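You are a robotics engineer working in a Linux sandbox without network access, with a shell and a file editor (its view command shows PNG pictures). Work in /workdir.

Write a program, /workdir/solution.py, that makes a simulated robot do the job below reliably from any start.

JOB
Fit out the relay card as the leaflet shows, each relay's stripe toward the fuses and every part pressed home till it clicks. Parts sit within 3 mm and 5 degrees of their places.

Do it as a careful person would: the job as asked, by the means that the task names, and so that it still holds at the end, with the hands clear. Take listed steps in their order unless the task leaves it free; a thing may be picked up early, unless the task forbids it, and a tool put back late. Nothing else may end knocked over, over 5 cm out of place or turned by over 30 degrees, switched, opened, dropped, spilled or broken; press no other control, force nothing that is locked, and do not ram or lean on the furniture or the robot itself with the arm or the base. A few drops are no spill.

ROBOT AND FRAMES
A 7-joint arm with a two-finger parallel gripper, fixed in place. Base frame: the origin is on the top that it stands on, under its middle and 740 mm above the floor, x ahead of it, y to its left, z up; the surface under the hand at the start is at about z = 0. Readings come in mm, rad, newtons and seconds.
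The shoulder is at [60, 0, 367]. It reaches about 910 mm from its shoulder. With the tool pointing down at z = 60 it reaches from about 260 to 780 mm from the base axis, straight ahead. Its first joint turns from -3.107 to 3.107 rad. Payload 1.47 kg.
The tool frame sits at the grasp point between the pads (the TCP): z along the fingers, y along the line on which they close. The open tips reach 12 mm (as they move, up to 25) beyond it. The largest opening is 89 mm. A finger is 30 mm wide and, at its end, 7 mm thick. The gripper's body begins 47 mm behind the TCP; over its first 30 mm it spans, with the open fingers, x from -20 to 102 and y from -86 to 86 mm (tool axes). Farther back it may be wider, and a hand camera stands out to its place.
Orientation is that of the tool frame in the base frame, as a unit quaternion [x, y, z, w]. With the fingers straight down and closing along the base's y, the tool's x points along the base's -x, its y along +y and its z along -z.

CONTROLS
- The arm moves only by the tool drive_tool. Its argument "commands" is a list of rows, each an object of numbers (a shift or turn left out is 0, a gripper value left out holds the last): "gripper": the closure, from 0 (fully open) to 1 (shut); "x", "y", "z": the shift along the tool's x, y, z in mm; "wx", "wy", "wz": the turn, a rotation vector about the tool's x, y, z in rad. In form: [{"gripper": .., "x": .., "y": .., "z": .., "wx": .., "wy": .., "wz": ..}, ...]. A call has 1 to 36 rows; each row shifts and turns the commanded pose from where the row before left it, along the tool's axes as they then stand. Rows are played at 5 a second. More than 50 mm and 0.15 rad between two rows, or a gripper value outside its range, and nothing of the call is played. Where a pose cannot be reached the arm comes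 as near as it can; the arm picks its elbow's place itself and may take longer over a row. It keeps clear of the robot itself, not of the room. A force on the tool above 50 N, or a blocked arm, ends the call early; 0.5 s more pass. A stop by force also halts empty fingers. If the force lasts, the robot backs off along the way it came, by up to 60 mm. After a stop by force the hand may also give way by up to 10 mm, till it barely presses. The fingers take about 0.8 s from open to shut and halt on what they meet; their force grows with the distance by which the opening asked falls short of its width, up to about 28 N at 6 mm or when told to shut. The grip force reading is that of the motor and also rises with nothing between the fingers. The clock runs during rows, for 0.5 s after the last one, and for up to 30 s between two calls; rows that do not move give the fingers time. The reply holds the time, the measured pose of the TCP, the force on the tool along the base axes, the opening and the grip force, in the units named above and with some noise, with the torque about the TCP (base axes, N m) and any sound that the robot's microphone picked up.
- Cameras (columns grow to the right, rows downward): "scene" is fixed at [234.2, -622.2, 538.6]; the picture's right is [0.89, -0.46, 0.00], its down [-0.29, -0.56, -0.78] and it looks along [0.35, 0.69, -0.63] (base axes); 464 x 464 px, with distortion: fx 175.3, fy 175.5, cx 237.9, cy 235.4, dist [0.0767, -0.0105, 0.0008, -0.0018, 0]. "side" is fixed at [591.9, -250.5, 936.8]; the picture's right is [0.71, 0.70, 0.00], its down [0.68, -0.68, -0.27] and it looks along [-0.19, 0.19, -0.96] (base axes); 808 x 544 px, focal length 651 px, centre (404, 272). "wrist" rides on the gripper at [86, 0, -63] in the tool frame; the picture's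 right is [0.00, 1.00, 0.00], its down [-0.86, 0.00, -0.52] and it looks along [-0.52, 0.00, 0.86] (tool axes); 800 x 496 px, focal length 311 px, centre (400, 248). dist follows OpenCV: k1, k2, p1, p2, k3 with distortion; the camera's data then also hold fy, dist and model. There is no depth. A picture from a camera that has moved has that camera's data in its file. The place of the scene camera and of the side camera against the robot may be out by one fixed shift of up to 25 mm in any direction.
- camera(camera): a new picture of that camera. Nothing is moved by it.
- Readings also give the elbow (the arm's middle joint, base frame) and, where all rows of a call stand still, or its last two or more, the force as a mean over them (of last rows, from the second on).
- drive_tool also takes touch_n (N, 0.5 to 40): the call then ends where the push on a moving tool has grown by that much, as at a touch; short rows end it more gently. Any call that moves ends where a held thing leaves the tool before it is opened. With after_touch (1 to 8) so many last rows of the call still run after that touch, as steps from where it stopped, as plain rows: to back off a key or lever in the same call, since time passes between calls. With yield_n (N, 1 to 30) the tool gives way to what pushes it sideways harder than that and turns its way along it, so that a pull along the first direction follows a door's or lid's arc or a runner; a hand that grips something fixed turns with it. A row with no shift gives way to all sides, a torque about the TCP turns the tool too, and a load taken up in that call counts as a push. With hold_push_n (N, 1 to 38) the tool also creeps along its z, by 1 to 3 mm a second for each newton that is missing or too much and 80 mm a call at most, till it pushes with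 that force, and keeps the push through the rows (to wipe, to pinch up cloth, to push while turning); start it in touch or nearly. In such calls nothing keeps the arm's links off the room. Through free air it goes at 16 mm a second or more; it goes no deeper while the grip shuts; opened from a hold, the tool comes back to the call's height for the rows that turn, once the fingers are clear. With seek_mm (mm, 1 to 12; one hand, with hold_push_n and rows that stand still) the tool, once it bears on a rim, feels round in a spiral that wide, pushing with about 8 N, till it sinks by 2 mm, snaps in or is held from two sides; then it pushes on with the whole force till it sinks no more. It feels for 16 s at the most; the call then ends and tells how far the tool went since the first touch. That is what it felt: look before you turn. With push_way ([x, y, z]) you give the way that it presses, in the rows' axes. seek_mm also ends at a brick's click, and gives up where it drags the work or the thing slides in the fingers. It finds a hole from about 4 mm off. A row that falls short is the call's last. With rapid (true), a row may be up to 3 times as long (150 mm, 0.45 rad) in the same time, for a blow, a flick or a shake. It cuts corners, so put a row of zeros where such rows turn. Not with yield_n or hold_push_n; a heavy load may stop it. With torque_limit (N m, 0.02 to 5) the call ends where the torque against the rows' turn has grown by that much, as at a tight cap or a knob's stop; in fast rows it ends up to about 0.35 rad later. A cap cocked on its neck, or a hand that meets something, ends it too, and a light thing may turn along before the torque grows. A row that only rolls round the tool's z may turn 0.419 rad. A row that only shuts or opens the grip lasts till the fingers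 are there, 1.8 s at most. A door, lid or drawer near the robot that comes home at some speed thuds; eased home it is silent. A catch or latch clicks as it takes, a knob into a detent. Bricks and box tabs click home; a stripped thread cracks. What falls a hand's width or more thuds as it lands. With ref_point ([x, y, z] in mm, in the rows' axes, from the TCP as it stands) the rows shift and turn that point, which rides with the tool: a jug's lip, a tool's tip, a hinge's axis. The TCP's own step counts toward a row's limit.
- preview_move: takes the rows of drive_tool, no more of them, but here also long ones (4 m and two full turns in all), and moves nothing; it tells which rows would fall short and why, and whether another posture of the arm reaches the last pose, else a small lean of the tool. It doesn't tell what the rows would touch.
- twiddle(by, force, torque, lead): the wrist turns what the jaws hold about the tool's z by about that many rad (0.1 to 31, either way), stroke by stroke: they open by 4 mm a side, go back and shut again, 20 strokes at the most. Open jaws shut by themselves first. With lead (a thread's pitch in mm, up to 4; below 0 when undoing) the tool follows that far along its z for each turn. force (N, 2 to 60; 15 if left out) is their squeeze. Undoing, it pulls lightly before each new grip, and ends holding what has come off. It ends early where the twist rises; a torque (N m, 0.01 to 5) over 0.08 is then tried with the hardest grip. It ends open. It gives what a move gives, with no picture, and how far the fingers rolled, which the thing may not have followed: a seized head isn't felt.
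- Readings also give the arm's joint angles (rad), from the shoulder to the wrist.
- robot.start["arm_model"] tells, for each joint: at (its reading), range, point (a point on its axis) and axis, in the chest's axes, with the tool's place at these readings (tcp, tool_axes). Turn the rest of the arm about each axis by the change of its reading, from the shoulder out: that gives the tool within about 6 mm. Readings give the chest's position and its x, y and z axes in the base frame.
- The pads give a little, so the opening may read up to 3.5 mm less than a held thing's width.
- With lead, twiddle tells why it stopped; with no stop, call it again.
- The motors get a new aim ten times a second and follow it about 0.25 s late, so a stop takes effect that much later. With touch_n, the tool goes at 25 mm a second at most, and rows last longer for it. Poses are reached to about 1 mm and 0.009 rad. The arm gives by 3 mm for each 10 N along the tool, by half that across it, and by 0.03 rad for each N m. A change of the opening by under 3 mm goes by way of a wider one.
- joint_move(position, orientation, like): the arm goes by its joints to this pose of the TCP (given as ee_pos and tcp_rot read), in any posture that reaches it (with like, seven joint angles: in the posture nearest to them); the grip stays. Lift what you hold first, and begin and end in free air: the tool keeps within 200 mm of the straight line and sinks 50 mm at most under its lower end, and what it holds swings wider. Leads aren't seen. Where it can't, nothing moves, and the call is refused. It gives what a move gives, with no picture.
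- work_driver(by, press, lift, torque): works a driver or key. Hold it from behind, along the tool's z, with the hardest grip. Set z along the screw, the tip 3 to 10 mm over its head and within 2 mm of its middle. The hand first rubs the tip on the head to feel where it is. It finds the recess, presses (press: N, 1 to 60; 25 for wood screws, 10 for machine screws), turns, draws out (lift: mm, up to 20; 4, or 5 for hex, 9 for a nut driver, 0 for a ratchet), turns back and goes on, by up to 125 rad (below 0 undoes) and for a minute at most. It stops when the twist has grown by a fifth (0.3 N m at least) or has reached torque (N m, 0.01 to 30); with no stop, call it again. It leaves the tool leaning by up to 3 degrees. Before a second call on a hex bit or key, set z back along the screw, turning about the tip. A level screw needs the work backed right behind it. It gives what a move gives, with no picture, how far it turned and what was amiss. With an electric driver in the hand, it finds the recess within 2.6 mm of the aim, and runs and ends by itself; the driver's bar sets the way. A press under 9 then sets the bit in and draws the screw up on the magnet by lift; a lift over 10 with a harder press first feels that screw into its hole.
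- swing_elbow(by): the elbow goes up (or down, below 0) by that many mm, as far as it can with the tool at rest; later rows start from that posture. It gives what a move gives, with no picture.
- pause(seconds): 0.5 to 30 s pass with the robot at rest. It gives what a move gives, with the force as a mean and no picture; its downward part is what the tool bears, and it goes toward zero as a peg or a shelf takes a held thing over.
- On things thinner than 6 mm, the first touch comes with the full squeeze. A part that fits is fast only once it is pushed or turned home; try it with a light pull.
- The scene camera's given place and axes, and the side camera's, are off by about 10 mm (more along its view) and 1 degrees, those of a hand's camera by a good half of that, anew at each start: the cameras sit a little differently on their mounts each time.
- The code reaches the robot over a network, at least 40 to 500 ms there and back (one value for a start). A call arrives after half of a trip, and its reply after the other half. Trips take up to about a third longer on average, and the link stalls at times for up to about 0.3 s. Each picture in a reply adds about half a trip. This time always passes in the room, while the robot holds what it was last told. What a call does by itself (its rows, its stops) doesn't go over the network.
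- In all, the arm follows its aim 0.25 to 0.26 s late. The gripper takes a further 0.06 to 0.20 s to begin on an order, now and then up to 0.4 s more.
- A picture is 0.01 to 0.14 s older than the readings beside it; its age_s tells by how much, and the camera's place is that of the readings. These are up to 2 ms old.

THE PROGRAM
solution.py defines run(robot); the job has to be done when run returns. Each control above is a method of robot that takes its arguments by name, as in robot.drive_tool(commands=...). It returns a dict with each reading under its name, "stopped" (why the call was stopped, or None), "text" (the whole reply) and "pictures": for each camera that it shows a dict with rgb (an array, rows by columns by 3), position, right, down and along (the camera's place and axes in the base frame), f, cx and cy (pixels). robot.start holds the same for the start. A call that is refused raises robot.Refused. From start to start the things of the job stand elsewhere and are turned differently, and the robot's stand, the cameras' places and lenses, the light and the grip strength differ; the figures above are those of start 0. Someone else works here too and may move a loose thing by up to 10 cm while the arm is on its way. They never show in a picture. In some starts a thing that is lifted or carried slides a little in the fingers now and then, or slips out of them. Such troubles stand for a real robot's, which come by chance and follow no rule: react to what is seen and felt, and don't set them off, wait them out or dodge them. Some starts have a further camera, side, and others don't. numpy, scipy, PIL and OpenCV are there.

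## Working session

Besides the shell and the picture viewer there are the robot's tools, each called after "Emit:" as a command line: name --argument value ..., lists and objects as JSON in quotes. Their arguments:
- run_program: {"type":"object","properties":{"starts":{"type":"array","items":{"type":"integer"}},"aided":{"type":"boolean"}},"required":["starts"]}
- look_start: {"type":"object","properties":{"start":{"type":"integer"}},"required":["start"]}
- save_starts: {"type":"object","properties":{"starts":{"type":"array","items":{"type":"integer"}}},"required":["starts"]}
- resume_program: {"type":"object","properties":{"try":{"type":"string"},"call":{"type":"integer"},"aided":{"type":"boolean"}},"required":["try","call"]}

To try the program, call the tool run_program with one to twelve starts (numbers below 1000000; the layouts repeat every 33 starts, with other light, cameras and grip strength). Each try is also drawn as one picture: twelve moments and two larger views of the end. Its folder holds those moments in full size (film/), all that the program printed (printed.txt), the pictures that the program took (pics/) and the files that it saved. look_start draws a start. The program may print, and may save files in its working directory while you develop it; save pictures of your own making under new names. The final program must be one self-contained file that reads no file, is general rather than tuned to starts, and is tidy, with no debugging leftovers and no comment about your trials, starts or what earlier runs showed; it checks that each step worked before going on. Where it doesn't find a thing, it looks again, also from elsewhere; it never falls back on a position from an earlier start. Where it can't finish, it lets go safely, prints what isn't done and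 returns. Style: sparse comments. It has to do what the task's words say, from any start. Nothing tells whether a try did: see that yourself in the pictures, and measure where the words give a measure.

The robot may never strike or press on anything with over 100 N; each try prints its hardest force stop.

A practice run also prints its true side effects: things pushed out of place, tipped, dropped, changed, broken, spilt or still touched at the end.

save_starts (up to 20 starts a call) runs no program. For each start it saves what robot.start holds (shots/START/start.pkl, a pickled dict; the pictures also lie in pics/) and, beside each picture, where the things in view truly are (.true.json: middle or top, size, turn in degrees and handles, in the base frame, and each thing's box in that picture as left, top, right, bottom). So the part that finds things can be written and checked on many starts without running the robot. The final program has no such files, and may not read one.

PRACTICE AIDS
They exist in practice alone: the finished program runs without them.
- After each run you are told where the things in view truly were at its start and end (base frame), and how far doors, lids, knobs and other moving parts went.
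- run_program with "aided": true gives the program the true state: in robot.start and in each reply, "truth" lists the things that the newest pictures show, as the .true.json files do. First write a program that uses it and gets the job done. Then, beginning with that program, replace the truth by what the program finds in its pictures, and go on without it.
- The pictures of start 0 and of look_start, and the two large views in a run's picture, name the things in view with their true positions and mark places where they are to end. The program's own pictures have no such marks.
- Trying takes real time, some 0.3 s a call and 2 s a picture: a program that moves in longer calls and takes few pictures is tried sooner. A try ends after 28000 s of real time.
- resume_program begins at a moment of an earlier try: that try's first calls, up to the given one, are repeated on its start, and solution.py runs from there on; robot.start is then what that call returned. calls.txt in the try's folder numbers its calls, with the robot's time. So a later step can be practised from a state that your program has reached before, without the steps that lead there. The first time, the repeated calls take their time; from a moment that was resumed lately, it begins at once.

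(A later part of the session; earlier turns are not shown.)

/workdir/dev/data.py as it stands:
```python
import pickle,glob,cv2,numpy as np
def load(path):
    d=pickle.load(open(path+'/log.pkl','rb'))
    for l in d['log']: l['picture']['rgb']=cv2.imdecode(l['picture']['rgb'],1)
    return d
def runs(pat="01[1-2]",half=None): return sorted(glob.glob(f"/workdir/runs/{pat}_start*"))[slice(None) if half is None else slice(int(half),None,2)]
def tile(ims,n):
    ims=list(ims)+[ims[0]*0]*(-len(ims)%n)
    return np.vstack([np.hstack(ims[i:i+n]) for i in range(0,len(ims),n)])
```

```bash
cd /workdir/dev; cat src/f_job.py
```

```text
# ---------------------------------------------------------------- the job

class Lookout:
    """Keeps the scene up to date with the hand camera."""

    def __init__(self, robot, arm):
        self.robot, self.arm = robot, arm
        self.listed = self.mount = inv(arm.pose) @ View(robot.start['pictures']['wrist']).pose
        self.scene = self.white = None
        self.rng = np.random.default_rng(3)

    def snap(self):
        reply = self.robot.camera(camera='wrist')
        self.arm.listen(reply)
        view = View(reply['pictures']['wrist'], self.white)
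        view.hand = frame((view.pose @ inv(self.listed))[:3, :3], self.arm.pose[:3, 3])
        view.pose, view.blinds = view.hand @ self.mount, [(view.hand, fingers(self.arm.gap))]
        return view

    def look(self, target, span, earlier=(), slant=.5, roll=0):
        """A view of the target from about this far and this slant, unlike the earlier ones."""
        tilt, side, heading, far = grid([.15, .4, .6, .85], (np.arange(12) + self.rng.random()) * np.pi / 6,
                                        (np.arange(8) + self.rng.random()) * np.pi / 4, [1, 1.35, 1.9]).T
        along = -np.stack([np.sin(tilt) * np.cos(side), np.sin(tilt) * np.sin(side), np.cos(tilt)], 1)
        right = unit(np.cross(rot(heading[:, None] * Z)[:, :, 0], along))
        eyes = frame(np.stack([right, np.cross(along, right), along], -1), target - span * far[:, None] * along)
        hands, solids = eyes @ inv(self.mount), self.scene.solids() + [(frame(), [box(2000, 2000, (0, 48))])]
        cost = 4 * (tilt - slant) ** 2 + 1.5 * (1 + hands[:, 2, 2]) + 4 * (far - 1)
        for v in earlier:
            apart = norm(along - unit(target - v.eye))
            cost += 3 * np.exp(-(apart / .6) ** 2) + 6 * np.exp(-(apart / .3) ** 2)
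            cost += roll * np.exp(-norm(rotvec(eyes @ inv(v.pose))) ** 2)
        cost += 8 * hidden(target - 25 * along, eyes[:, :3, 3], self.scene.things())
        cost[(lean(hands) > 1.15) | (clearance(hands, self.arm.boxes, solids, 20.) < 20)] = np.inf
        order = ranked(cost)
        for batch in np.split(order, range(160, len(order), 160)) if len(order) else ():
            q, effort = self.arm.kin.solve(hands[batch], solids)
            for k in ranked(cost[batch] + effort + (.05 if roll else .3) * norm(q - self.arm.q))[:3]:
                with contextlib.suppress(Unreachable):
                    self.arm.travel(hands[batch[k]], q[k], solids)
                    return self.snap()
        raise Trouble('there is nowhere to look from')

    def looks(self, target, span, count, **how):
        if self.arm.gap < 80:
            self.arm.rise()
            self.arm.grip(OPEN)
        views = []
        for _ in range(count):
            views.append(self.look(target, span, views, **how))
        return views

    def glances(self):
        """Views in which the board may show: those of the start, then some from the raised hand."""
        yield View(self.robot.start['pictures']['scene'])
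        if 'side' in self.robot.start['pictures']:
            yield View(self.robot.start['pictures']['side'])
        hands = flat(0, 0, 0, [0, -.7, .7, -1.4, 1.4]) @ frame(rot(np.pi * Y), (340, 0, 380)) @ flat(0, 0, 0, np.pi / 2)
        for hand, q, cost in zip(hands, *self.arm.kin.solve(hands, BASE)):
            if np.isfinite(cost):
                self.arm.travel(hand, q, BASE)
                yield self.snap()

    def orient(self):
        """Finds the board, then measures the card and, on it, how the hand camera sits."""
        for glance in self.glances():
            board, fit = find_board([glance])
            if fit > .35:
                self.scene = Scene(self.arm.kin, board)
                overview, = self.looks(at(board, 20 * Z), 440, 1, slant=.15)
                board, fit = find_board([overview])
            if fit > .35:
                self.white, self.scene = overview.white, Scene(self.arm.kin, board, 15)
                views = self.looks(at(board, 30 * Z), 230, 5, roll=3)
                card, mount = calibrate(board, self.mount, views, BASE)
                if sorted(agreement(CARD, card, v, BASE) for v in views)[1] > .5:
                    self.mount, self.scene = mount, Scene(self.arm.kin, card, 10)
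                    return
        raise Trouble('the card is not to be found')

    def follow_card(self, views, *but, slack=3.):
        """Updates the card's place, as it may slide; tells whether the views agree with it."""
        scene, solids = self.scene, self.scene.things(*but, card=False)
        card = refine(CARD, scene.card, views, solids, (4, 3, 2, 1.5, 1.5), (slack, slack, 1e-3, 1e-5, 1e-5, slack / 100))
        found = np.mean([agreement(CARD, card, v, solids) for v in views]) > .4
        if found:
            scene.move_card(card)
        return found

    def seek_card(self):
        scene = self.scene
        views = self.looks(at(scene.card, 30 * Z), 300, 2)
        steps = grid(*[np.arange(-120, 121, 6)] * 2, [0], [0], [0], np.arange(-.6, .61, .05))
        tries = nudged(scene.card, steps)
        tries = tries[np.argsort(-np.concatenate([rate(ROUGH_CARD, part, views[:1], 4.) for part in np.array_split(tries, 20)]))[:20]]
        scene.move_card(climb(tries, lambda T: rate(CARD, T, views, 1.5), [3, 3, 0, 0, 0, .03])[0][0])
        if not self.follow_card(views):
            raise Trouble('the card is not to be found')

    def survey(self):
        """Looks over the whole work place for the loose parts."""
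        scene, views = self.scene, []
        for x in -260, 0, 260:
            aside = self.rng.normal(size=3) * [50, 60, 0] * (scene.leaflet is not None)
            views += self.looks(at(scene.board, (x, 0, 15)) + aside, 370, 2, slant=.25)
        if scene.leaflet is None:
            leaflet, fit = find_leaflet(scene.board, views)
            scene.leaflet = leaflet if fit > .1 else None
        for part in scene.loose():
            if part.pose is not None and judge(part.kind, part.colour, part.pose[None], nearest(views, part.pose[:3, 3]),
                                               scene.solids(part))[0] < .4:
                part.pose = None
        self.hunt(views)

    def hunt(self, views):
        """Finds in the views the likeliest places of the parts that are missing."""
        scene = self.scene
        places = grid([6, 16, 28, 40, 52], np.arange(-560, 561, 4), np.arange(-340, 361, 4))[:, [1, 2, 0]]
        places = carry(scene.board, places).reshape(5, 281, -1, 3)
        for colours in ['orange'], ['blue'], ['red'], ['yellow'], ['green'], ['white', 'grey']:
            missing, fits = [p for p in scene.loose() if p.pose is None and p.colour in colours], []
            if not missing:
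                continue
            covers = scene.things(card=False) + [(scene.card, CARD.boxes[:2])] * (not any(p.fell for p in missing))
            for place in spot(colours[0], views, places, covers, len(missing) + 1 + (colours[0] not in HUES)):
                for part in missing if nearest(views, place) else ():
                    pose, score, _ = search(part.kind, part.colour, place, nearest(views, place), scene.solids(), 4)
                    fits.append((score - sum(.3 for p in part.blanks if norm(p - pose[:3, 3]) < 15), part, pose))
            for score, part, pose in sorted(fits, key=lambda fit: -fit[0]):
                taken = any(p.pose is not None and norm((p.pose - pose)[:3, 3]) < 16 for p in scene.parts)
                if part.pose is None and score > .3 and not taken:
                    part.pose = pose

    def identify(self, part, views):
        """Fits the part afresh around where it is thought to be, or gives that place up."""
        place, solids = part.pose[:3, 3], self.scene.solids(part)
        pose, score, second = search(part.kind, part.colour, place, views, solids, known=part.pose)
        part.pose, part.sure = (pose if score > .5 else None), score - second > .15
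        if part.pose is None:
            part.blanks.append(place)

    def locate(self, part):
        """Measures the part and its neighbours from close by."""
        for _ in range(7):
            if part.pose is None:
                self.survey()
            if part.pose is not None:
                place = part.pose[:3, 3]
                views = self.looks(place, 185, 3)
                if norm(place - self.scene.card[:3, 3]) < 130:
                    self.follow_card(views, part)
                near = [p for p in self.scene.loose() if p.pose is not None and norm(p.pose[:3, 3] - place) < 90]
                for p in sorted(near, key=lambda p: p is not part):
                    self.identify(p, views)
                found = part.pose is not None
                if any(p.pose is None for p in near):
                    self.hunt(views)
                if found:
                    return views
        raise Trouble('it is not to be found')

    def still_there(self, part):
        view, solids = self.snap(), self.scene.solids(part)
        pose = refine(part.kind.shape, part.pose, [view], solids, slack=(3, 3, .1, .01, .01, .2))
        return mismatch(pose, part.pose) < 3 and rate(part.kind.shape, pose[None], [view], 1., part.colour, solids)[0] > .35

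    def in_hand(self, part, grip, view):
        """The grip as the view shows it, or None if the part isn't held like that at all."""
        shape, solids = part.kind.shape, []
        steps = grid(np.arange(-12, 13, 2), [0], np.arange(-12, 13, 2), [0], np.arange(-.6, .61, .1), [0])
        tries = view.hand @ nudged(grip, steps)
        tries = tries[np.argsort(-rate(shape, tries, [view], 2.5, part.colour))[:40]]
        tries = tries[np.argsort(-rate(shape, tries, [view], 2., part.colour, solids))[:4]]
        fits = [refine(shape, view.hand @ grip, [view], solids, (3, 2, 2, 1.5), (.3, .2, .3, .005, .03, .005), view.hand[:3, :3])]
        fits += [refine(shape, T, [view], solids, slack=(2, .2, 2, .005, .2, .005), axes=view.hand[:3, :3]) for T in tries]
        scores = rate(shape, np.array(fits), [view], 1., part.colour, solids) + .08 * (np.arange(len(fits)) == 0)
        return inv(view.hand) @ fits[scores.argmax()] if scores.max() > .35 else None

    def inspect(self, part, count=2):
        """Looks whether the part sits right down in its socket, the right way round."""
        scene, kind = self.scene, part.kind
        views = self.looks((scene.card @ part.seat)[:3, 3], 185, count)
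        if not self.follow_card(views):
            self.seek_card()
        solids = nearby(scene.solids(part), (scene.card @ part.seat)[:3, 3])
        tries = scene.card @ part.seat @ flat(0, 0, *grid([0, 2, 4, 7, 10], [0] if kind is not RELAY else np.arange(4) * np.pi / 2).T)
        pose = refine(kind.shape, tries[rate(kind.shape, tries, views, 1.5, part.colour, solids).argmax()], views, solids)
        part.pose = pose
        return scene.misfit(part) < 2.5 and rate(kind.shape, pose[None], views, 1., part.colour, solids)[0] > .4


class Job:
    def __init__(self, robot):
        self.arm = Arm(robot)
        self.eye = Lookout(robot, self.arm)
        self.held = self.grip = self.width = None

    @property
    def scene(self):
        return self.eye.scene

    def hold(self, part, grip):
        self.held, self.grip, self.arm.load = part, grip, []
        if part:
            P = carry(grip, corners(part.kind.boxes))
            self.arm.load = [box(*zip(P.min(0), P.max(0)))]

    def pick(self, part, plan):
        arm, hand = self.arm, part.pose @ inv(plan.grip)
        arm.grip(plan.gap)
        arm.travel(shifted(hand, 50 * plan.way), plan.q, self.scene.solids())
        if not self.eye.still_there(part):
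            raise Trouble('it has moved')
        for height, step in (28, 5), (4, 4), (0, 2):
            stopped = arm.line(shifted(hand, height * plan.way), step, still=1, touch_n=4)
            if stopped:
                if norm((arm.pose - hand)[:3, 3]) > 3:
                    arm.line(shifted(arm.aim, 30 * plan.way))
                    raise Trouble('something is in the way')
                arm.line(shifted(arm.aim, 1.5 * plan.way))
                break
            arm.settle(shifted(hand, height * plan.way), .5 if height < 5 else 1.)
        slip = (inv(arm.pose) @ part.pose - plan.grip)[:3, 3] * [1, 0, 1]
        arm.grip(0)
        if not 5 < arm.gap < plan.width + 2.5:
            arm.grip(plan.gap)
            arm.line(shifted(arm.aim, 50 * plan.way))
            raise Trouble('the grip missed it')
        self.hold(part, shifted(plan.grip, slip))
        self.width, part.pose, part.blanks = plan.width, None, []
        arm.must(shifted(arm.aim, 50 * plan.way), 5, touch_n=12)

    def let_go(self, gap):
        """Takes the push off, opens the fingers and lifts them clear."""
        arm, part = self.arm, self.held
        if arm.force[2] > 3:
            arm.line(shifted(arm.aim, Z * (arm.pose - arm.aim)[2, 3]), still=1)
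        part.pose = arm.pose @ self.grip
        self.hold(None, None)
        arm.grip(gap)
        arm.line(shifted(arm.aim, 45 * unit(Z - arm.aim[2, 1] * arm.aim[:3, 1])), 10)

    def set_down(self):
        arm = self.arm
        for pose, q in itertools.islice(self.scene.places(self.held, self.grip, self.width), 4):
            hand = pose @ inv(self.grip)
            with contextlib.suppress(Unreachable):
                arm.travel(shifted(hand, 30 * Z), q, self.scene.solids())
                break
        else:
            hand = shifted(arm.aim, -Z * carry(arm.aim, corners(arm.boxes))[:, 2].min())
        if not arm.line(shifted(hand, 3 * Z), 4, touch_n=3):
            arm.line(shifted(hand, -12 * Z), 1, touch_n=2.5)
        self.let_go(arm.gap + 12)

    def insert(self, part):
        arm, scene, legs = self.arm, self.scene, part.kind.legs
        seat, q = scene.seating(part, self.grip, self.width)

        def hand(height):
            return shifted(scene.card @ seat @ inv(self.grip), height * Z)

        def check(slack):
            view = self.eye.snap()
            grip = self.eye.in_hand(part, self.grip, view)
            if grip is None:
                raise Trouble('it sits badly in the fingers')
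            self.hold(part, grip)
            view.blinds.append((view.hand @ grip, part.kind.boxes))
            return self.eye.follow_card([view], slack=slack)

        arm.travel(arm.raised(hand(0)), q, scene.solids())
        if not check(3.):
            raise Trouble('the card has moved')
        for attempt in range(4):
            if np.isinf(scene.tightness(hand(0)[None], self.width, self.width + 9, scene.things(), .5)[0]):
                raise Trouble('it has slid too far in the fingers')
            arm.must(hand(legs + 14), 15, still=2)
            check(.3)
            arm.must(hand(legs + 4), 4, still=1, touch_n=8)
            for dx, dy in PECKS[:1 + 8 * (attempt > 0)]:
                aside = scene.card[:3, :3] @ [dx, dy, 0]
                arm.line(shifted(hand(legs + 2), aside), still=1)
                arm.settle(shifted(hand(legs + 2), aside), .4)
                arm.clicked = False
                arm.line(shifted(hand(-2), aside), 1, touch_n=9)
                if arm.clicked or (arm.pose - hand(0))[2, 3] < legs - 2.2:
                    return self.drive_home(part, hand(0)[2, 3])
        raise Trouble('it will not go in')

    def drive_home(self, part, level):
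        arm = self.arm
        for force in 18, 26:
            arm.line(shifted(arm.aim, Z * (level - force / 3 - 1 - arm.aim[2, 3])), 1, touch_n=max(3, force - arm.force[2]))
            if arm.clicked:
                break
        part.clicked = arm.clicked
        self.let_go(self.width + 9)

    def press(self, part):
        """Pushes a part that stands in its socket home with the shut fingers."""
        arm, scene = self.arm, self.scene
        heading, tilt = grid(np.arange(8) * np.pi / 4, [0, -.3, .3]).T
        hands = (scene.card @ part.seat @ flat(0, 0, part.kind.half[2], heading) @ frame(rot((np.pi + tilt)[:, None] * Y))
                 @ frame(p=-np.c_[15 * np.sign(tilt), 0 * tilt, 0 * tilt + reach(0)]))
        q, effort = arm.kin.solve(hands, scene.solids())
        for k in ranked(effort + 10 * np.abs(tilt) + scene.tightness(hands, 0, 0, scene.things(part), 2))[:1]:
            arm.grip(0)
            arm.travel(shifted(hands[k], 25 * Z), q[k], scene.solids())
            arm.settle(shifted(hands[k], 25 * Z), .6)
            arm.clicked = False
            arm.line(shifted(hands[k], -13 * Z), 1.2, touch_n=32)
            arm.line(shifted(hands[k], 30 * Z), 15)
            part.clicked |= arm.clicked
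            part.presses += 1

    def attempt(self, part):
        """One round of looking and acting; tells whether the part is now home."""
        scene = self.scene
        self.eye.locate(part)
        if scene.plugged(part):
            self.press(part)
        else:
            direct = scene.plan(part, True) if part.sure or part.kind is not RELAY else None
            plan = direct
            if direct is None or direct.cost > 7.5 + 2 * part.moves:
                plan = scene.plan(part, False) or direct or scene.plan(part, False, rough=True)
            if plan is None:
                raise Trouble('there is no way to grip it')
            self.pick(part, plan)
            if plan is not direct:
                part.moves += 1
                self.set_down()
                return False
            self.insert(part)
        return self.eye.inspect(part) and (part.clicked or part.presses > 1)

    def recover(self):
        """Puts down what is in the hand, or notes where it may have fallen."""
        if self.held and self.arm.gap > 4:
            self.arm.rise()
            self.set_down()
        elif self.held:
            self.held.pose, self.held.fell = frame(p=[*(self.arm.pose @ self.grip)[:2, 3], 25]), True
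            self.hold(None, None)
        self.arm.rise()

    def fit(self, part):
        trouble = 'it does not stay in its socket'
        for _ in range(12):
            try:
                self.recover()
                if self.attempt(part):
                    part.home, part.pose = True, self.scene.card @ part.seat
                    return
            except Trouble as why:
                trouble = why
                print(f'{part.name}: {why}')
        raise Trouble(f'{part.name}: {trouble}')

    def work(self):
        self.eye.orient()
        self.eye.survey()
        for part in self.scene.parts:
            self.fit(part)


def run(robot):
    job = Job(robot)
    try:
        job.work()
    except Trouble as why:
        print(f'Stopped: {why}.')
    with contextlib.suppress(Trouble):
        job.recover()
    left = [p.name for p in job.scene.parts if not p.home] if job.scene else [step[0] for step in STEPS]
    print('Not fitted: ' + ', '.join(left) if left else 'All parts are fitted.')
```

```bash
cd /workdir; ls runs | tail -30; ls runs/013_start0 runs/013_start0/film | head -50; grep -v 'agreement\|search\|snap V\|  rate' runs/013_start0/trace.txt | cut -c1-230 | head -250
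```

```text
002_start1
004_start0
005_start0
007_start0
008_start0
009_start0
010_start21
010_start27
010_start30
010_start4
011_start36
011_start37
011_start52
012_start67
012_start71
012_start74
012_start76
012_start81
012_start82
012_start83
012_start88
012_start94
012_start96
013_start0
013_start2
runs/013_start0:
calls.txt
film
film.png
log.pkl
pics
printed.txt
solution.py
trace.txt

runs/013_start0/film:
00_0s.png
01_49s.png
02_77s.png
03_156s.png
04_251s.png
05_350s.png
06_437s.png
07_600s.png
08_828s.png
09_1079s.png
10_1201s.png
11_1390s.png
 orient 
  find_board [V-1] -> [T[420. -36.   0.] r[  0.   0. -45.] 0.72] 1s
  find_board [V0] -> [T[426. -42.   0.] r[  0.   0. -45.] 0.76] 1s
 survey 
  find_leaflet T[428.5 -38.4   0.2] r[ -0.   0. -45.] [V6 V7 V8 V9 V10 V11] -> [T[569.9 103.7   0.2] r[-29.1  12.  -43.7] 0.22] 15s
  hunt  [V6 V7 V8 V9 V10 V11]
 attempt  orange relay
  locate  orange relay
   follow_card  [V12 V13 V14] orange relay -> True 0s
  =locate -> [V12 V13 V14] 55s
  plan  orange relay True -> Plan c0.8 w28 g42 tilt0 at[ 0.   0.  21.2] way[ 0. -0.  1.] 4s
  pick  orange relay Plan c0.8 w28 g42 tilt0 at[ 0.   0.  21.2] way[ 0. -0.  1.]
   still_there  orange relay
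   =still_there -> False 2s
   !! pick Trouble('it has moved')
  !! attempt Trouble('it has moved')
 attempt  orange relay
  locate  orange relay
   follow_card  [V16 V17 V18] orange relay -> True 0s
   hunt  [V16 V17 V18]
  =locate -> [V19 V20 V21] 95s
  plan  orange relay True -> Plan c0.8 w28 g42 tilt0 at[ 0.   0.  19.1] way[-0. -0.  1.] 3s
  pick  orange relay Plan c0.8 w28 g42 tilt0 at[ 0.   0.  19.1] way[-0. -0.  1.]
   still_there  orange relay
   =still_there -> True 2s
   #86 drive n6 4 [528.8  48.5  79.4] F [-0.7 -0.8  0.7] g 42.2 0.1  
   #87 drive n7 4 [527.4  48.8  55.5] F [ 0.1 -0.5  0. ] g 42.2 0.1  
   #88 drive n2  [528.   49.2  55. ] F [ 0.3 -0.3 -0.7] g 42.2 0.1  
   #89 drive n3 4 [528.2  48.8  51.1] F [-0.1 -0.3  0.4] g 42.2 0.0  
   #90 drive n2  [527.4  49.4  51. ] F [-1.1  0.5 -0.6] g 42.2 0.0  
   #91 drive n2  [527.2  49.4  52.1] F [0.  0.  0.4] g 42.2 0.1  
   #92 drive n2  [529.1  48.5  51.8] F [-0.1 -0.4  0.1] g 42.2 0.1  
   #93 drive n2  [528.4  50.1  52. ] F [ 0.9  0.  -0.3] g 42.2 0.1  
   #94 drive n5  [528.4  49.9  52. ] F [-0.3  0.2  0.4] g 28.3 27.9  
   #95 drive n10 12 [527.2  47.7 100.9] F [ 0.4  0.  -0.1] g 28.3 28.2  
  insert  orange relay
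   in_hand  orange relay T[-0.1  0.  19.6] r[  0. 180.   0.] V23 -> T[-1.6 -0.  21.1] r[   0.1 -179.1    0.2] 5s
   follow_card  [V23] -> True 0s
   #100 drive n6  [402.4  30.1  99.7] F [-0.4  0.2 -0.6] g 28.1 27.9  
   in_hand  orange relay T[-1.6 -0.  21.1] r[   0.1 -179.1    0.2] V24 -> T[-1.6 -0.  21.1] r[   0.2 -179.3    0.4] 5s
   follow_card  [V24] -> True 0s
   #102 drive n4 8 [402.7  29.9  89.3] F [-0.1 -0.8 -0.4] g 28.1 27.9  
   #103 drive n2  [402.8  29.9  87.6] F [-0.1 -0.2 -0.3] g 28.1 28.1  
   #104 drive n2  [401.8  30.6  87.7] F [ 0.8 -0.8 -0.9] g 28.1 27.9  
   #105 drive n2  [402.8  29.7  86.3] F [ 0.3  0.4 -0.4] g 28.1 28.0  
   #106 drive n2  [403.   29.5  87.5] F [ 0.5 -0.5  0.1] g 28.1 28.5  
   #107 drive n2  [402.3  29.9  87.4] F [-0.3 -0.2  0.3] g 28.1 28.4  
   #108 drive n14 9 [403.2  29.5  79.4] F [ 0.2 -0.5  0.1] g 28.1 27.8 stopped in row 12: the force on the tool changed by as much as was ask 
   drive_home  orange relay 75.31
    #109 drive n12 17.9 [403.2  29.6  74.3] F [-0.3 -3.5 11.3] g 28.1 27.9  snap
    let_go  37.00
     #110 drive n2  [403.1  29.6  74.2] F [ 3.5 -1.9 -3.7] g 28.1 27.7  
     #111 drive n5  [403.1  29.6  74.2] F [-0.1 -1.2 -0.3] g 37.0 0.1  
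  inspect  orange relay
   follow_card  [V25 V26] -> True 0s
   misfit  orange relay -> 0.62 0s
  =inspect -> True 18s
 =attempt -> True 223s
 attempt  blue relay
  locate  blue relay
  =locate -> [V27 V28 V29] 27s
  plan  blue relay True -> Plan c0.3 w28 g42 tilt0 at[ 0.   0.  19.1] way[-0. -0.  1.] 3s
  pick  blue relay Plan c0.3 w28 g42 tilt0 at[ 0.   0.  19.1] way[-0. -0.  1.]
   still_there  blue relay
   =still_there -> True 2s
   #138 drive n6 4 [438.9 110.2  79.6] F [ 1.   0.4 -0.1] g 41.7 0.0  
   #139 drive n7 4 [439.3 111.1  54.7] F [-0.4  0.5  0. ] g 41.7 0.0  
   #140 drive n2  [438.9 110.1  56. ] F [-0.1  0.7  0.6] g 41.7 0.0  
   #141 drive n2  [438.4 110.7  55.7] F [-0.4  0.5  0.9] g 41.7 0.0  
   #142 drive n2  [440.3 110.8  56. ] F [ 0.5 -0.5 -1. ] g 41.7 0.1  
   #143 drive n2  [438.8 110.   56.1] F [0.5 0.4 0. ] g 41.7 0.1  
   #144 drive n3 4 [438.1 111.4  51.2] F [ 0.6 -0.5  0.5] g 41.7 0.1  
   #145 drive n2  [439.2 110.   51.1] F [ 0.6  0.2 -0.5] g 41.7 0.0  
   #146 drive n2  [439.1 110.2  52. ] F [-0.3 -1.   0. ] g 41.7 0.1  
   #147 drive n2  [438.7 111.8  51.1] F [ 0.7  0.1 -0.3] g 41.7 0.0  
   #148 drive n2  [439.  110.6  52.1] F [-0.3 -0.2  0.1] g 41.7 0.1  
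   #149 drive n5  [439.  110.6  52.1] F [0.2 1.1 0.2] g 28.1 27.9  
   #150 drive n10 12 [437.  108.4 102.2] F [-0.5 -0.1  0. ] g 28.1 27.9  
  insert  blue relay
   in_hand  blue relay T[ 0.1  0.  19.6] r[180.   0.   0.] V31 -> T[-1.3 -0.  21.2] r[-179.8    0.2   -0.2] 4s
   follow_card  [V31] -> True 0s
   #155 drive n6  [449.8 -17.3  99.2] F [-0.7 -0.5  0.1] g 28.1 27.9  
   in_hand  blue relay T[-1.3 -0.  21.2] r[-179.8    0.2   -0.2] V32 -> T[-1.3 -0.  21.2] r[-179.7    0.4    0. ] 4s
   follow_card  [V32] -> True 0s
   #157 drive n4 8 [450.2 -17.   88.6] F [ 0.9 -0.7 -1.5] g 28.1 28.1  
   #158 drive n2  [450.3 -16.8  87.1] F [-0.1  0.7 -0.5] g 28.1 28.2  
   #159 drive n2  [450.4 -19.2  87.5] F [ 0.3 -0.9 -0.5] g 28.1 28.3  
   #160 drive n2  [451.3 -17.4  87.7] F [ 0.9 -0.5  0.4] g 28.1 28.0  
   #161 drive n2  [449.9 -16.7  88.4] F [ 0.8 -0.1 -1.2] g 28.1 28.0  
   #162 drive n2  [450.4 -18.7  86.8] F [ 0.3 -0.4  0.1] g 28.1 27.7  
   #163 drive n14 9 [451.8 -18.1  84.2] F [-0.4 -1.2 -0.2] g 28.1 28.7 stopped in row 9: the force on the tool changed by as much as was aske 
   #164 drive n4  [450.6 -18.8  99.3] F [ 0.4 -0.3  0.7] g 28.1 28.3  
   in_hand  blue relay T[-1.3 -0.  21.2] r[-179.7    0.4    0. ] V33 -> T[-1.2 -0.  21.2] r[-179.7    0.5    0.3] 5s
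   follow_card  [V33] -> True 0s
   #166 drive n4 8 [451.2 -18.8  89.2] F [-0.2  0.1  0. ] g 28.1 27.8  
   #167 drive n2  [450.9 -18.9  86.8] F [ 0.9 -0.4 -1.1] g 28.1 28.2  
   #168 drive n2  [451.  -19.   86.7] F [ 0.7  0.6 -0.2] g 28.1 27.6  
   #169 drive n2  [451.6 -17.5  87.9] F [0.4 0.2 0. ] g 28.1 28.2  
   #170 drive n2  [450.6 -17.   87.7] F [ 0.4 -0.6 -1.3] g 28.1 28.3  
   #171 drive n2  [450.9 -18.3  87.4] F [0.3 0.3 0.2] g 28.1 27.6  
   #172 drive n14 9 [449.9 -16.9  80.5] F [0.  0.5 0.6] g 28.1 27.6 stopped in row 12: the force on the tool changed by as much as was ask 
   drive_home  blue relay 75.42
    #173 drive n13 17.4 [450.  -17.   77.7] F [ 0.8 -0.1 -1.2] g 28.1 27.7 stopped in row 12: the force on the tool changed by as much as was ask 
    #174 drive n12 27.2 [450.  -16.8  74.4] F [-7.3  1.8 20.2] g 28.1 28.1  snap
    let_go  37.00
     #175 drive n2  [449.8 -16.8  74.4] F [2.1 1.8 1.6] g 28.1 27.4  
     #176 drive n5  [448.5 -17.4  73.3] F [-0.7  0.3  0. ] g 36.7 0.1  
  inspect  blue relay
   follow_card  [V34 V35] -> True 0s
   misfit  blue relay -> 0.34 0s
  =inspect -> True 20s
 =attempt -> True 197s
 attempt  white relay
  locate  white relay
  =locate -> [V36 V37 V38] 33s
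  plan  white relay True -> Plan c1.7 w28 g42 tilt0 at[ 0.   0.  19.1] way[ 0. -0.  1.] 3s
  pick  white relay Plan c1.7 w28 g42 tilt0 at[ 0.   0.  19.1] way[ 0. -0.  1.]
   still_there  white relay
   =still_there -> True 2s
   #204 drive n6 4 [270.9  49.6  79.3] F [0.3 0.2 1. ] g 42.5 0.1  
   #205 drive n7 4 [270.7  49.6  54.7] F [0.2 0.  0.8] g 42.5 0.2  
   #206 drive n2  [270.5  49.8  55.7] F [ 0.  -0.5  0. ] g 42.5 0.0  
   #207 drive n3 4 [270.4  49.8  52.7] F [ 0.2  0.6 -0.8] g 42.5 0.1  
   #208 drive n2  [270.   49.9  51.7] F [0.1 0.4 0. ] g 42.5 0.0  
   #209 drive n2  [270.2  49.8  50.9] F [ 0.  -0.2 -0.4] g 42.5 0.1  
   #210 drive n2  [271.1  50.2  51.5] F [-0.9 -0.4  0.2] g 42.5 0.0  
   #211 drive n2  [269.9  49.   51.5] F [0.2 0.4 0.6] g 42.5 0.0  
   #212 drive n5  [270.   48.8  51.4] F [0.2 0.5 0.1] g 28.3 28.1  
   #213 drive n10 12 [269.9  48.3 101.6] F [-0.5 -0.8 -0.9] g 28.3 28.3  
  insert  white relay
   REFUSED joint_move it found no way there; nothing moved
   !! insert Unreachable('the arm cannot swing there')
  !! attempt Unreachable('the arm cannot swing there')
 set_down 
  REFUSED joint_move it found no way there; nothing moved
  REFUSED joint_move it found no way there; nothing moved
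  REFUSED joint_move it found no way there; nothing moved
  REFUSED joint_move it found no way there; nothing moved
  #215 drive n26 3 [270.1  47.8  51.3] F [-0.5  0.8  2.8] g 28.3 27.8 stopped in row 26: the force on the tool changed by as much as was ask 
  let_go  40.30
   #216 drive n5  [270.4  47.5  51.2] F [ 0.2 -0.1 -0.4] g 40.8 0.1  
   #217 drive n5  [271.6  48.2  97. ] F [ 0.2 -0.1  0.1] g 40.8 0.1  
 attempt  white relay
  locate  white relay
  =locate -> [V40 V41 V42] 37s
  plan  white relay True -> Plan c2.0 w28 g42 tilt8 at[ 0.   0.  21.9] way[0. 0. 1.] 3s
  pick  white relay Plan c2.0 w28 g42 tilt8 at[ 0.   0.  21.9] way[0. 0. 1.]
   still_there  white relay
   =still_there -> True 2s
   #242 drive n6 4 [268.2  48.7  81.2] F [-0.9  0.  -0.8] g 42.0 0.0  
   #243 drive n2  [269.7  51.   82.3] F [-0.3 -0.5 -0.2] g 42.0 0.2  
   #244 drive n7 4 [270.4  51.9  58.2] F [-0.1  0.4 -0.1] g 42.0 0.0  
   #245 drive n2  [267.9  49.3  58.4] F [ 1.8  0.  -0.4] g 42.0 0.0  
   #246 drive n2  [269.5  50.1  58.4] F [-0.1 -0.1  0.2] g 42.0 0.1  
   #247 drive n2  [268.9  49.3  57. ] F [0.2 0.6 0.1] g 42.0 0.1  
   #248 drive n2  [269.6  50.3  58.2] F [-0.1  0.4 -0.3] g 42.0 0.0  
   #249 drive n3 4 [269.5  50.1  54.6] F [0.1 0.7 0.8] g 42.0 0.0  
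   #250 drive n2  [269.   49.3  53.4] F [ 0.8  0.7 -0.5] g 42.0 0.0  
   #251 drive n2  [269.5  50.5  53.3] F [ 0.1 -0.3  0. ] g 42.0 0.0  
   #252 drive n2  [268.7  49.1  54.4] F [-0.3  0.2 -0.3] g 42.0 0.1  
   #253 drive n2  [269.8  50.6  53.4] F [-1.   0.   0.2] g 42.0 0.1  
   #254 drive n5  [269.9  50.6  53.4] F [0.  0.  0.4] g 28.2 27.9  
   #255 drive n10 12 [268.1  50.5 105.6] F [ 0.5 -0.4 -0.5] g 28.2 27.6  
  insert  white relay
   REFUSED joint_move it found no way there; nothing moved
   !! insert Unreachable('the arm cannot swing there')
  !! attempt Unreachable('the arm cannot swing there')
 set_down 
  REFUSED joint_move it found no way there; nothing moved
  REFUSED joint_move it found no way there; nothing moved
  REFUSED joint_move it found no way there; nothing moved
  REFUSED joint_move it found no way there; nothing moved
  #257 drive n26 3 [270.   51.1  53.5] F [-1.1  0.3  0.1] g 28.2 27.6 stopped in row 26: the force on the tool changed by as much as was ask 
  let_go  40.20
   #258 drive n5  [270.   51.1  53.5] F [0.2 0.6 0.6] g 39.8 0.1  
   #259 drive n5  [269.8  52.4  99.1] F [-1.6  0.8 -0.2] g 39.8 0.1  
 attempt  white relay
  locate  white relay
  =locate -> [V44 V45 V46] 29s
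  plan  white relay True -> Plan c1.9 w28 g42 tilt8 at[ 0.   0.  21.9] way[ 0. -0.  1.] 3s
  pick  white relay Plan c1.9 w28 g42 tilt8 at[ 0.   0.  21.9] way[ 0. -0.  1.]
   still_there  white relay
   =still_there -> True 2s
   #281 drive n6 4 [272.7  46.7  81.9] F [-0.2  0.3 -0.5] g 41.7 0.1  
   #282 drive n7 4 [272.1  47.8  57.6] F [-0.1  0.4 -0.6] g 41.7 0.1  
   #283 drive n2  [270.7  46.6  57.5] F [ 0.4  0.2 -0.2] g 41.7 0.0  
   #284 drive n2  [271.9  46.9  59.3] F [-0.3  0.3 -0.7] g 41.7 0.1  
   #285 drive n2  [270.6  46.6  57.9] F [-0.4 -0.5  0.5] g 41.7 0.0  
   #286 drive n2  [271.6  46.3  57.8] F [ 0.6 -0.4  0.6] g 41.7 0.1  
   #287 drive n3 4 [271.8  47.2  53.5] F [ 0.7 -0.3 -0.3] g 41.7 0.0  
   #288 drive n2  [271.9  47.   53.5] F [0.5 0.4 1.4] g 41.7 0.0  
   #289 drive n2  [270.6  46.5  53.5] F [ 0.2 -0.1  0.5] g 41.7 0.0  
   #290 drive n2  [271.3  47.2  55.3] F [0.  0.4 0.2] g 41.7 0.0  
   #291 drive n2  [271.2  47.4  53.4] F [-0.4 -0.1 -0.2] g 41.7 0.0  
   #292 drive n5  [270.3  47.6  53.4] F [-0.2 -0.1  0.9] g 28.5 27.5  
   #293 drive n10 12 [272.1  45.9 103.9] F [-1.2 -0.5  0.5] g 28.5 27.8  
  insert  white relay
   REFUSED joint_move it found no way there; nothing moved
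   !! insert Unreachable('the arm cannot swing there')
  !! attempt Unreachable('the arm cannot swing there')
 set_down 
  REFUSED joint_move it found no way there; nothing moved
  REFUSED joint_move it found no way there; nothing moved
  REFUSED joint_move it found no way there; nothing moved
  REFUSED joint_move it found no way there; nothing moved
  #295 drive n26 3 [271.2  46.2  53.5] F [-0.4 -0.4  1.2] g 28.5 28.3 stopped in row 26: the force on the tool changed by as much as was ask 
  let_go  40.50
   #296 drive n5  [271.6  47.2  53.5] F [-0.1  0.7 -0.4] g 41.0 0.0  
 attempt  white relay
  locate  white relay
  =locate -> [V48 V49 V50] 37s
  plan  white relay True -> Plan c2.0 w28 g42 tilt8 at[ 0.   0.  21.9] way[0. 0. 1.] 3s
  pick  white relay Plan c2.0 w28 g42 tilt8 at[ 0.   0.  21.9] way[0. 0. 1.]
   still_there  white relay
   =still_there -> True 2s
   #321 drive n6 4 [269.2  51.8  82.3] F [ 0.7 -0.7  0. ] g 42.0 0.1  
   #322 drive n2  [270.5  51.3  81.3] F [ 0.1 -0.1  0.3] g 42.0 0.1  
   #323 drive n7 4 [270.3  50.1  56.7] F [-0.9 -0.7  0.6] g 42.0 0.1  
   #324 drive n2  [270.5  51.9  57.9] F [ 1.  -0.8  0.4] g 42.0 0.1  
   #325 drive n2  [270.3  50.2  57.7] F [-2.2  0.2  0.6] g 42.0 0.0  
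   #326 drive n2  [270.1  51.9  57.9] F [-0.3  0.   0.1] g 42.0 0.1  
   #327 drive n2  [270.3  50.2  57.5] F [ 0.1  0.1 -0.3] g 42.0 0.1  
   #328 drive n3 4 [270.6  50.2  54.2] F [ 0.1  0.1 -0.1] g 42.0 0.1  
   #329 drive n2  [269.8  51.7  54.3] F [-0.4  0.  -0.1] g 42.0 0.0  
   #330 drive n2  [269.1  50.3  53.1] F [ 0.  -0.4 -0.4] g 42.0 0.1  
   #331 drive n2  [270.6  50.7  54.2] F [-0.3 -1.2 -0.5] g 42.0 0.0  
   #332 drive n2  [269.9  52.1  54.1] F [0.6 0.1 0. ] g 42.0 0.1  
   #333 drive n5  [269.8  51.9  54.2] F [-0.9  0.5 -0.2] g 28.2 28.6  
   #334 drive n10 12 [270.3  51.5 102.7] F [ 0.7  0.  -0.3] g 28.2 27.7  
  insert  white relay
   REFUSED joint_move it found no way there; nothing moved
   !! insert Unreachable('the arm cannot swing there')
  !! attempt Unreachable('the arm cannot swing there')
 set_down 
  REFUSED joint_move it found no way there; nothing moved
  REFUSED joint_move it found no way there; nothing moved
  REFUSED joint_move it found no way there; nothing moved
  REFUSED joint_move it found no way there; nothing moved
  #336 drive n26 3 [270.8  53.8  54.2] F [-0.3  0.3  0. ] g 28.2 28.5 stopped in row 26: the force on the tool changed by as much as was ask 
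  let_go  40.20
   #337 drive n5  [270.8  53.8  54.2] F [-0.2 -0.4 -0.7] g 40.0 0.1  
   #338 drive n5  [271.2  53.1  98.8] F [-1.   0.1 -0.7] g 40.0 0.0  
 attempt  white relay
  locate  white relay
  =locate -> [V52 V53 V54] 30s
  plan  white relay True -> Plan c1.9 w28 g42 tilt8 at[ 0.   0.  21.9] way[0. 0. 1.] 3s
  pick  white relay Plan c1.9 w28 g42 tilt8 at[ 0.   0.  21.9] way[0. 0. 1.]
   still_there  white relay
   =still_there -> True 2s
   #362 drive n6 4 [271.7  53.1  82.3] F [ 0.4 -0.2 -0.4] g 42.1 0.0  
```

```bash
cd /workdir; cat dev/lib.py dev/t.py dev/t_plan.py dev/t_err.py; head -c 3000 runs/013_start0/calls.txt
```

```text
import os,sys,time
os.environ['OMP_NUM_THREADS']='1'
for f in ('a_geom','b_things','c_arm','d_see','e_plan'): exec(compile(open(f'/workdir/dev/src/{f}.py').read(),f,'exec'))
from data import *
cv2.setNumThreads(1)
np.set_printoptions(precision=2,suppress=True,linewidth=200)
def tool(now): return frame(Rot.from_quat(now['tcp_rot']).as_matrix(),now['ee_pos'])
def mkviews(d):
    m0=inv(tool(d['start']))@View(d['start']['pictures']['wrist']).pose
    white=whiteness(d['log'][0]['picture']['rgb']);V=[]
    for l in d['log']:
        v=View(l['picture'],white);v.hand=frame((v.pose@inv(m0))[:3,:3],l['now']['ee_pos']);v.pose=v.hand@m0;v.tag=l['tag'];v.truth={t['name']:t for t in l['truth'] or []}
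        v.blinds=[(v.hand,fingers(l['now']['finger_gap']))];V.append(v)
    return V,m0
def draw(v,items,centre=None,half=70,z=2,gamma=.8):
    im=(255*np.clip(v.rgb[...,::-1]/255,0,1)**gamma).astype(np.uint8)
    o=np.zeros(2)
    if centre is not None:
        o=np.round(v.project(np.asarray(centre,float))-half);im=cv2.warpAffine(im,np.float32([[1,0,-o[0]],[0,1,-o[1]]]),(2*half,2*half))
    im=cv2.resize(im,None,fx=z,fy=z,interpolation=cv2.INTER_CUBIC)
    for shape,T in items:
        P,sh=shape.outline(at(inv(T),v.eye));sh&=in_sight(shape,T,v,[])
        for p in ((v.project(carry(T,P[sh]))-o+.5)*z-.5).round().astype(int):
            if 0<=p[0]<im.shape[1] and 0<=p[1]<im.shape[0]: im[p[1],p[0]]=(255,0,255)
    return im
exec(open('/workdir/dev/lib.py').read())
def scene_of(d,st,kin):
    S=Scene(kin,st['board'],10);S.card=st['card'];S.leaflet=st['leaflet']
    for p in S.parts: p.pose,p.home=st['parts'][p.name]
    return S
for r in ('013_start0','013_start2'):
    d=pickle.load(open(r+'/log.pkl','rb'));kin=Kinematics(d['start']);L=d['log'];seen=0
    for i,l in enumerate(L):
        if l['f']=='pick': plan=Plan(*l['args'][2])
        if l['f']=='insert':
            S=scene_of(d,l['state'],kin);p=[p for p in S.parts if p.name==l['args'][1][1]][0]
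            nxt=[x for x in L[i+1:i+8]];k=[x['f'] for x in nxt]
            stop=min([k.index(s) for s in ('set_down','in_hand') if s in k]+[7])
            last=[x for x in L[:i+1+stop] if 'n' in x][-1];first=[x for x in L[:i+2] if 'n' in x][-1]
            seat,q=S.seating(p,plan.grip,plan.width)
            print(r[-1],p.name[:6],'ok ' if 'in_hand' in k else 'REF',k[:stop].count('joint_move'),np.array(first['out']['joint angles']),'->',q,np.array(last['out']['joint angles']) if k[:stop].count('joint_move') else '')
exec(open('lib.py').read())
cal=pickle.load(open('cal.pkl','rb'));fits=pickle.load(open('fits.pkl','rb'))
def desc(S,p,pose,pl):
    if pl is None: return 'NONE'
    H=pose@inv(pl.grip)
    return 'c%.1f w%d g%d lean %.0f/%.0f x%.0f z%.1f up%d'%(pl.cost,pl.width,pl.gap,np.degrees(lean(H))*np.sign(H[2,0]+1e-3),np.degrees(np.arccos(-pl.grip[2,2])),pl.grip[0,3],pl.grip[2,3],pl.way[2]>.99)
for r in runs(*sys.argv[1:3]):
    d=pickle.load(open(r+'/log.pkl','rb'));card,mount=cal[r];kin=Kinematics(d['start'])
    tr={}
    for l in d['log']: tr.update({t['name']:t for t in l['truth']})
    S=Scene(kin,card);S.doubt=10;c=at(inv(card),tr['relay card leaflet']['centre']);S.leaflet=card@flat(c[0],c[1]-96.5,0,0)@SLOPE
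    for p in S.parts: p.pose=fits.get((r,p.name))
    print(r[-8:],int(r.split('start')[1])%33)
    for p in S.parts:
        if p.pose is None: continue
        t0=time.time();pl=S.plan(p,True);s=desc(S,p,p.pose,pl)
        if pl is None or p.kind is RELAY and p.pose[2,2]<.9 or pl.cost>8.5:
            pl=S.plan(p,False) or S.plan(p,False,True);s+=' | stage '+desc(S,p,p.pose,pl)
            if pl:
                P,q=next(S.places(p,pl.grip,pl.width));p.pose=P;s+=' -> %s tilt %.0f '%(at(inv(card),P[:3,3]).round(),np.degrees(np.arccos(P[2,2])))+desc(S,p,P,S.plan(p,True))
        if 'w29 g43 lean 1/90' not in s and '|' in s: print('  ',p.name[:11].ljust(11),'t%3.0f'%np.degrees(np.arccos(p.pose[2,2])),s,'%.0fs'%(time.time()-t0))
        p.pose=card@p.seat
exec(open('/workdir/dev/lib.py').read())
D=[];Q=[]
for r in ('013_start0','013_start2'):
    d=pickle.load(open(r+'/log.pkl','rb'));kin=Kinematics(d['start']);C=None;q0=None
    for l in d['log']:
        if 'n' not in l: continue
        o=l['out'];q=np.array(o['joint angles']);M=tool(o);Q.append(q)
        if l['f']=='joint_move': C=frame(Rot.from_quat(l['args']['orientation']).as_matrix(),l['args']['position']);C0=C
        elif C is not None:
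            C0=C
            for row in l['args']['commands']:
                g=lambda k:row.get(k,0);C=C@frame(rot([g('wx'),g('wy'),g('wz')]),[g('x'),g('y'),g('z')])
        if o['stopped']: C=None
        if C is not None and q0 is not None and norm(o['contact_force'])<2.5:
            e=np.r_[(M-C)[:3,3],rotvec(M@inv(C))];J=kin.forward(q[None])[2][0]*np.r_[[300]*3,[1]*3][:,None]
            D.append((r,l['n'],l['f'],e,J,q-q0,(C-C0)[:3,3]))
        q0=q
Q=np.array(Q)
for j in range(7):
    st=np.linspace(.0012,.006,20000);p=np.abs(np.exp(2j*np.pi*np.unique(Q[:,j])[:,None]/st).mean(0));print(j,st[p.argmax()].round(6),p.max().round(2))
for f in ('joint_move','drive_tool'):
    E=np.array([x[3] for x in D if x[2]==f]);print(f,len(E),'mean',E.mean(0)*[1,1,1,1e3,1e3,1e3],'sd',E.std(0)*[1,1,1,1e3,1e3,1e3])
for x in D:
    if x[0][-1]=='0' and (84<x[1]<108 or 135<x[1]<151): print(x[1],x[2][:5],'cmd',x[6],'err',x[3]*[1,1,1,1e3,1e3,1e3],'dq',(x[5]*1e3).round())
pickle.dump(D,open('/workdir/dev/err.pkl','wb'))
1 2.9 s joint_move
2 4.1 s drive_tool
3 4.2 s camera
4 8.1 s joint_move
5 9.3 s drive_tool
6 9.4 s camera
7 14.3 s joint_move
8 15.5 s drive_tool
9 15.6 s camera
10 19.1 s joint_move
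11 20.3 s drive_tool
12 20.4 s camera
13 24.4 s joint_move
14 27.1 s joint_move
15 28.3 s drive_tool
16 28.4 s camera
17 30.2 s drive_tool
18 32.6 s joint_move
19 34.0 s drive_tool
20 34.1 s camera
21 48.5 s drive_tool
22 50.1 s joint_move
23 51.4 s joint_move
24 52.6 s drive_tool
25 52.7 s camera
26 55.3 s joint_move
27 56.9 s joint_move
28 58.1 s drive_tool
29 58.2 s camera
30 61.7 s joint_move
31 63.4 s joint_move
32 65.3 s drive_tool
33 65.4 s camera
34 69.6 s joint_move
35 70.8 s drive_tool
36 70.9 s camera
37 74.7 s joint_move
38 76.6 s drive_tool
39 76.7 s camera
40 81.3 s joint_move
41 82.5 s drive_tool
42 82.6 s camera
43 115.1 s joint_move
44 117.1 s drive_tool
45 117.2 s camera
46 121.8 s joint_move
47 123.1 s drive_tool
48 123.2 s camera
49 127.4 s joint_move
50 130.4 s joint_move
51 131.6 s drive_tool
52 131.7 s camera
53 146.4 s drive_tool
54 147.2 s drive_tool
55 150.8 s joint_move
56 152.2 s drive_tool
57 152.2 s camera
58 153.7 s drive_tool
59 155.9 s drive_tool
60 158.5 s joint_move
61 159.8 s drive_tool
62 159.9 s camera
63 163.6 s joint_move
64 164.9 s drive_tool
65 165.0 s camera
66 169.0 s joint_move
67 171.5 s joint_move
68 172.7 s drive_tool
69 172.8 s camera
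70 197.6 s joint_move
71 198.8 s drive_tool
72 198.9 s camera
73 201.0 s drive_tool
74 203.9 s joint_move
75 205.1 s drive_tool
76 205.2 s camera
77 207.3 s drive_tool
78 210.7 s joint_move
79 211.9 s drive_tool
80 212.0 s camera
81 224.2 s drive_tool
82 225.0 s drive_tool
83 227.9 s joint_move
84 229.4 s drive_tool
85 229.5 s camera
86 231.7 s drive_tool
87 233.7 s drive_tool
88 234.7 s drive_tool
89 235.9 s drive_tool
90 236.9 s drive_tool
91 237.9 s drive_tool
92 238.9 s drive_tool
93 240.0 s drive_tool
94 242.0 s drive_tool
95 244.6 s drive_tool
96 245.7 s drive_tool
97 249.4 s joint_move
98 250.7 s drive_tool
99 250.8 s camera
100 258.2 s drive_tool
101 258.3 s camera
102 265.2 s drive_tool
103 266.3 s drive_tool
104 267.3 s drive_tool
105 268.3 s drive_tool
106 269.3 s drive_tool
107 270.3 s drive_tool
108 273.4 s drive_tool
109 276.4 s drive_tool
110 277.4 s drive_tool
111 279.6 s drive_tool
112 281.3 s drive_tool
113 282.1 s drive_tool
114 284.4 s drive_tool
115 286.9 s joint_move
116 288.1 s drive_tool
117 288.2 s camera
118 291.2 s joint_move
119 292.4 s drive_tool
120 292.5 s camera
121 295.0 s drive_tool
122 298.6 s joint_move
123 300.6 s drive_tool
124 300.7 s camera
125 302.7 s drive_tool
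126 306.1 s joint_move
127 307.2 s drive_tool
128 307.4 s camera
129 311.4 s joint_move
130 312.6 s drive_tool
131 312.7 s camera
132 322.7 s drive_tool
133 323.5 s drive_tool
134 327.0 s joint_move
135 330.3 s joint_move
136 331.7 s drive_tool
137 331.8 s camera
138 334.1 s drive_tool
139 336.1 s drive_tool
140 337.1 s drive_tool
141 338.1 s drive_tool
142 339.1 s drive_tool
143 340.2 s dr
```

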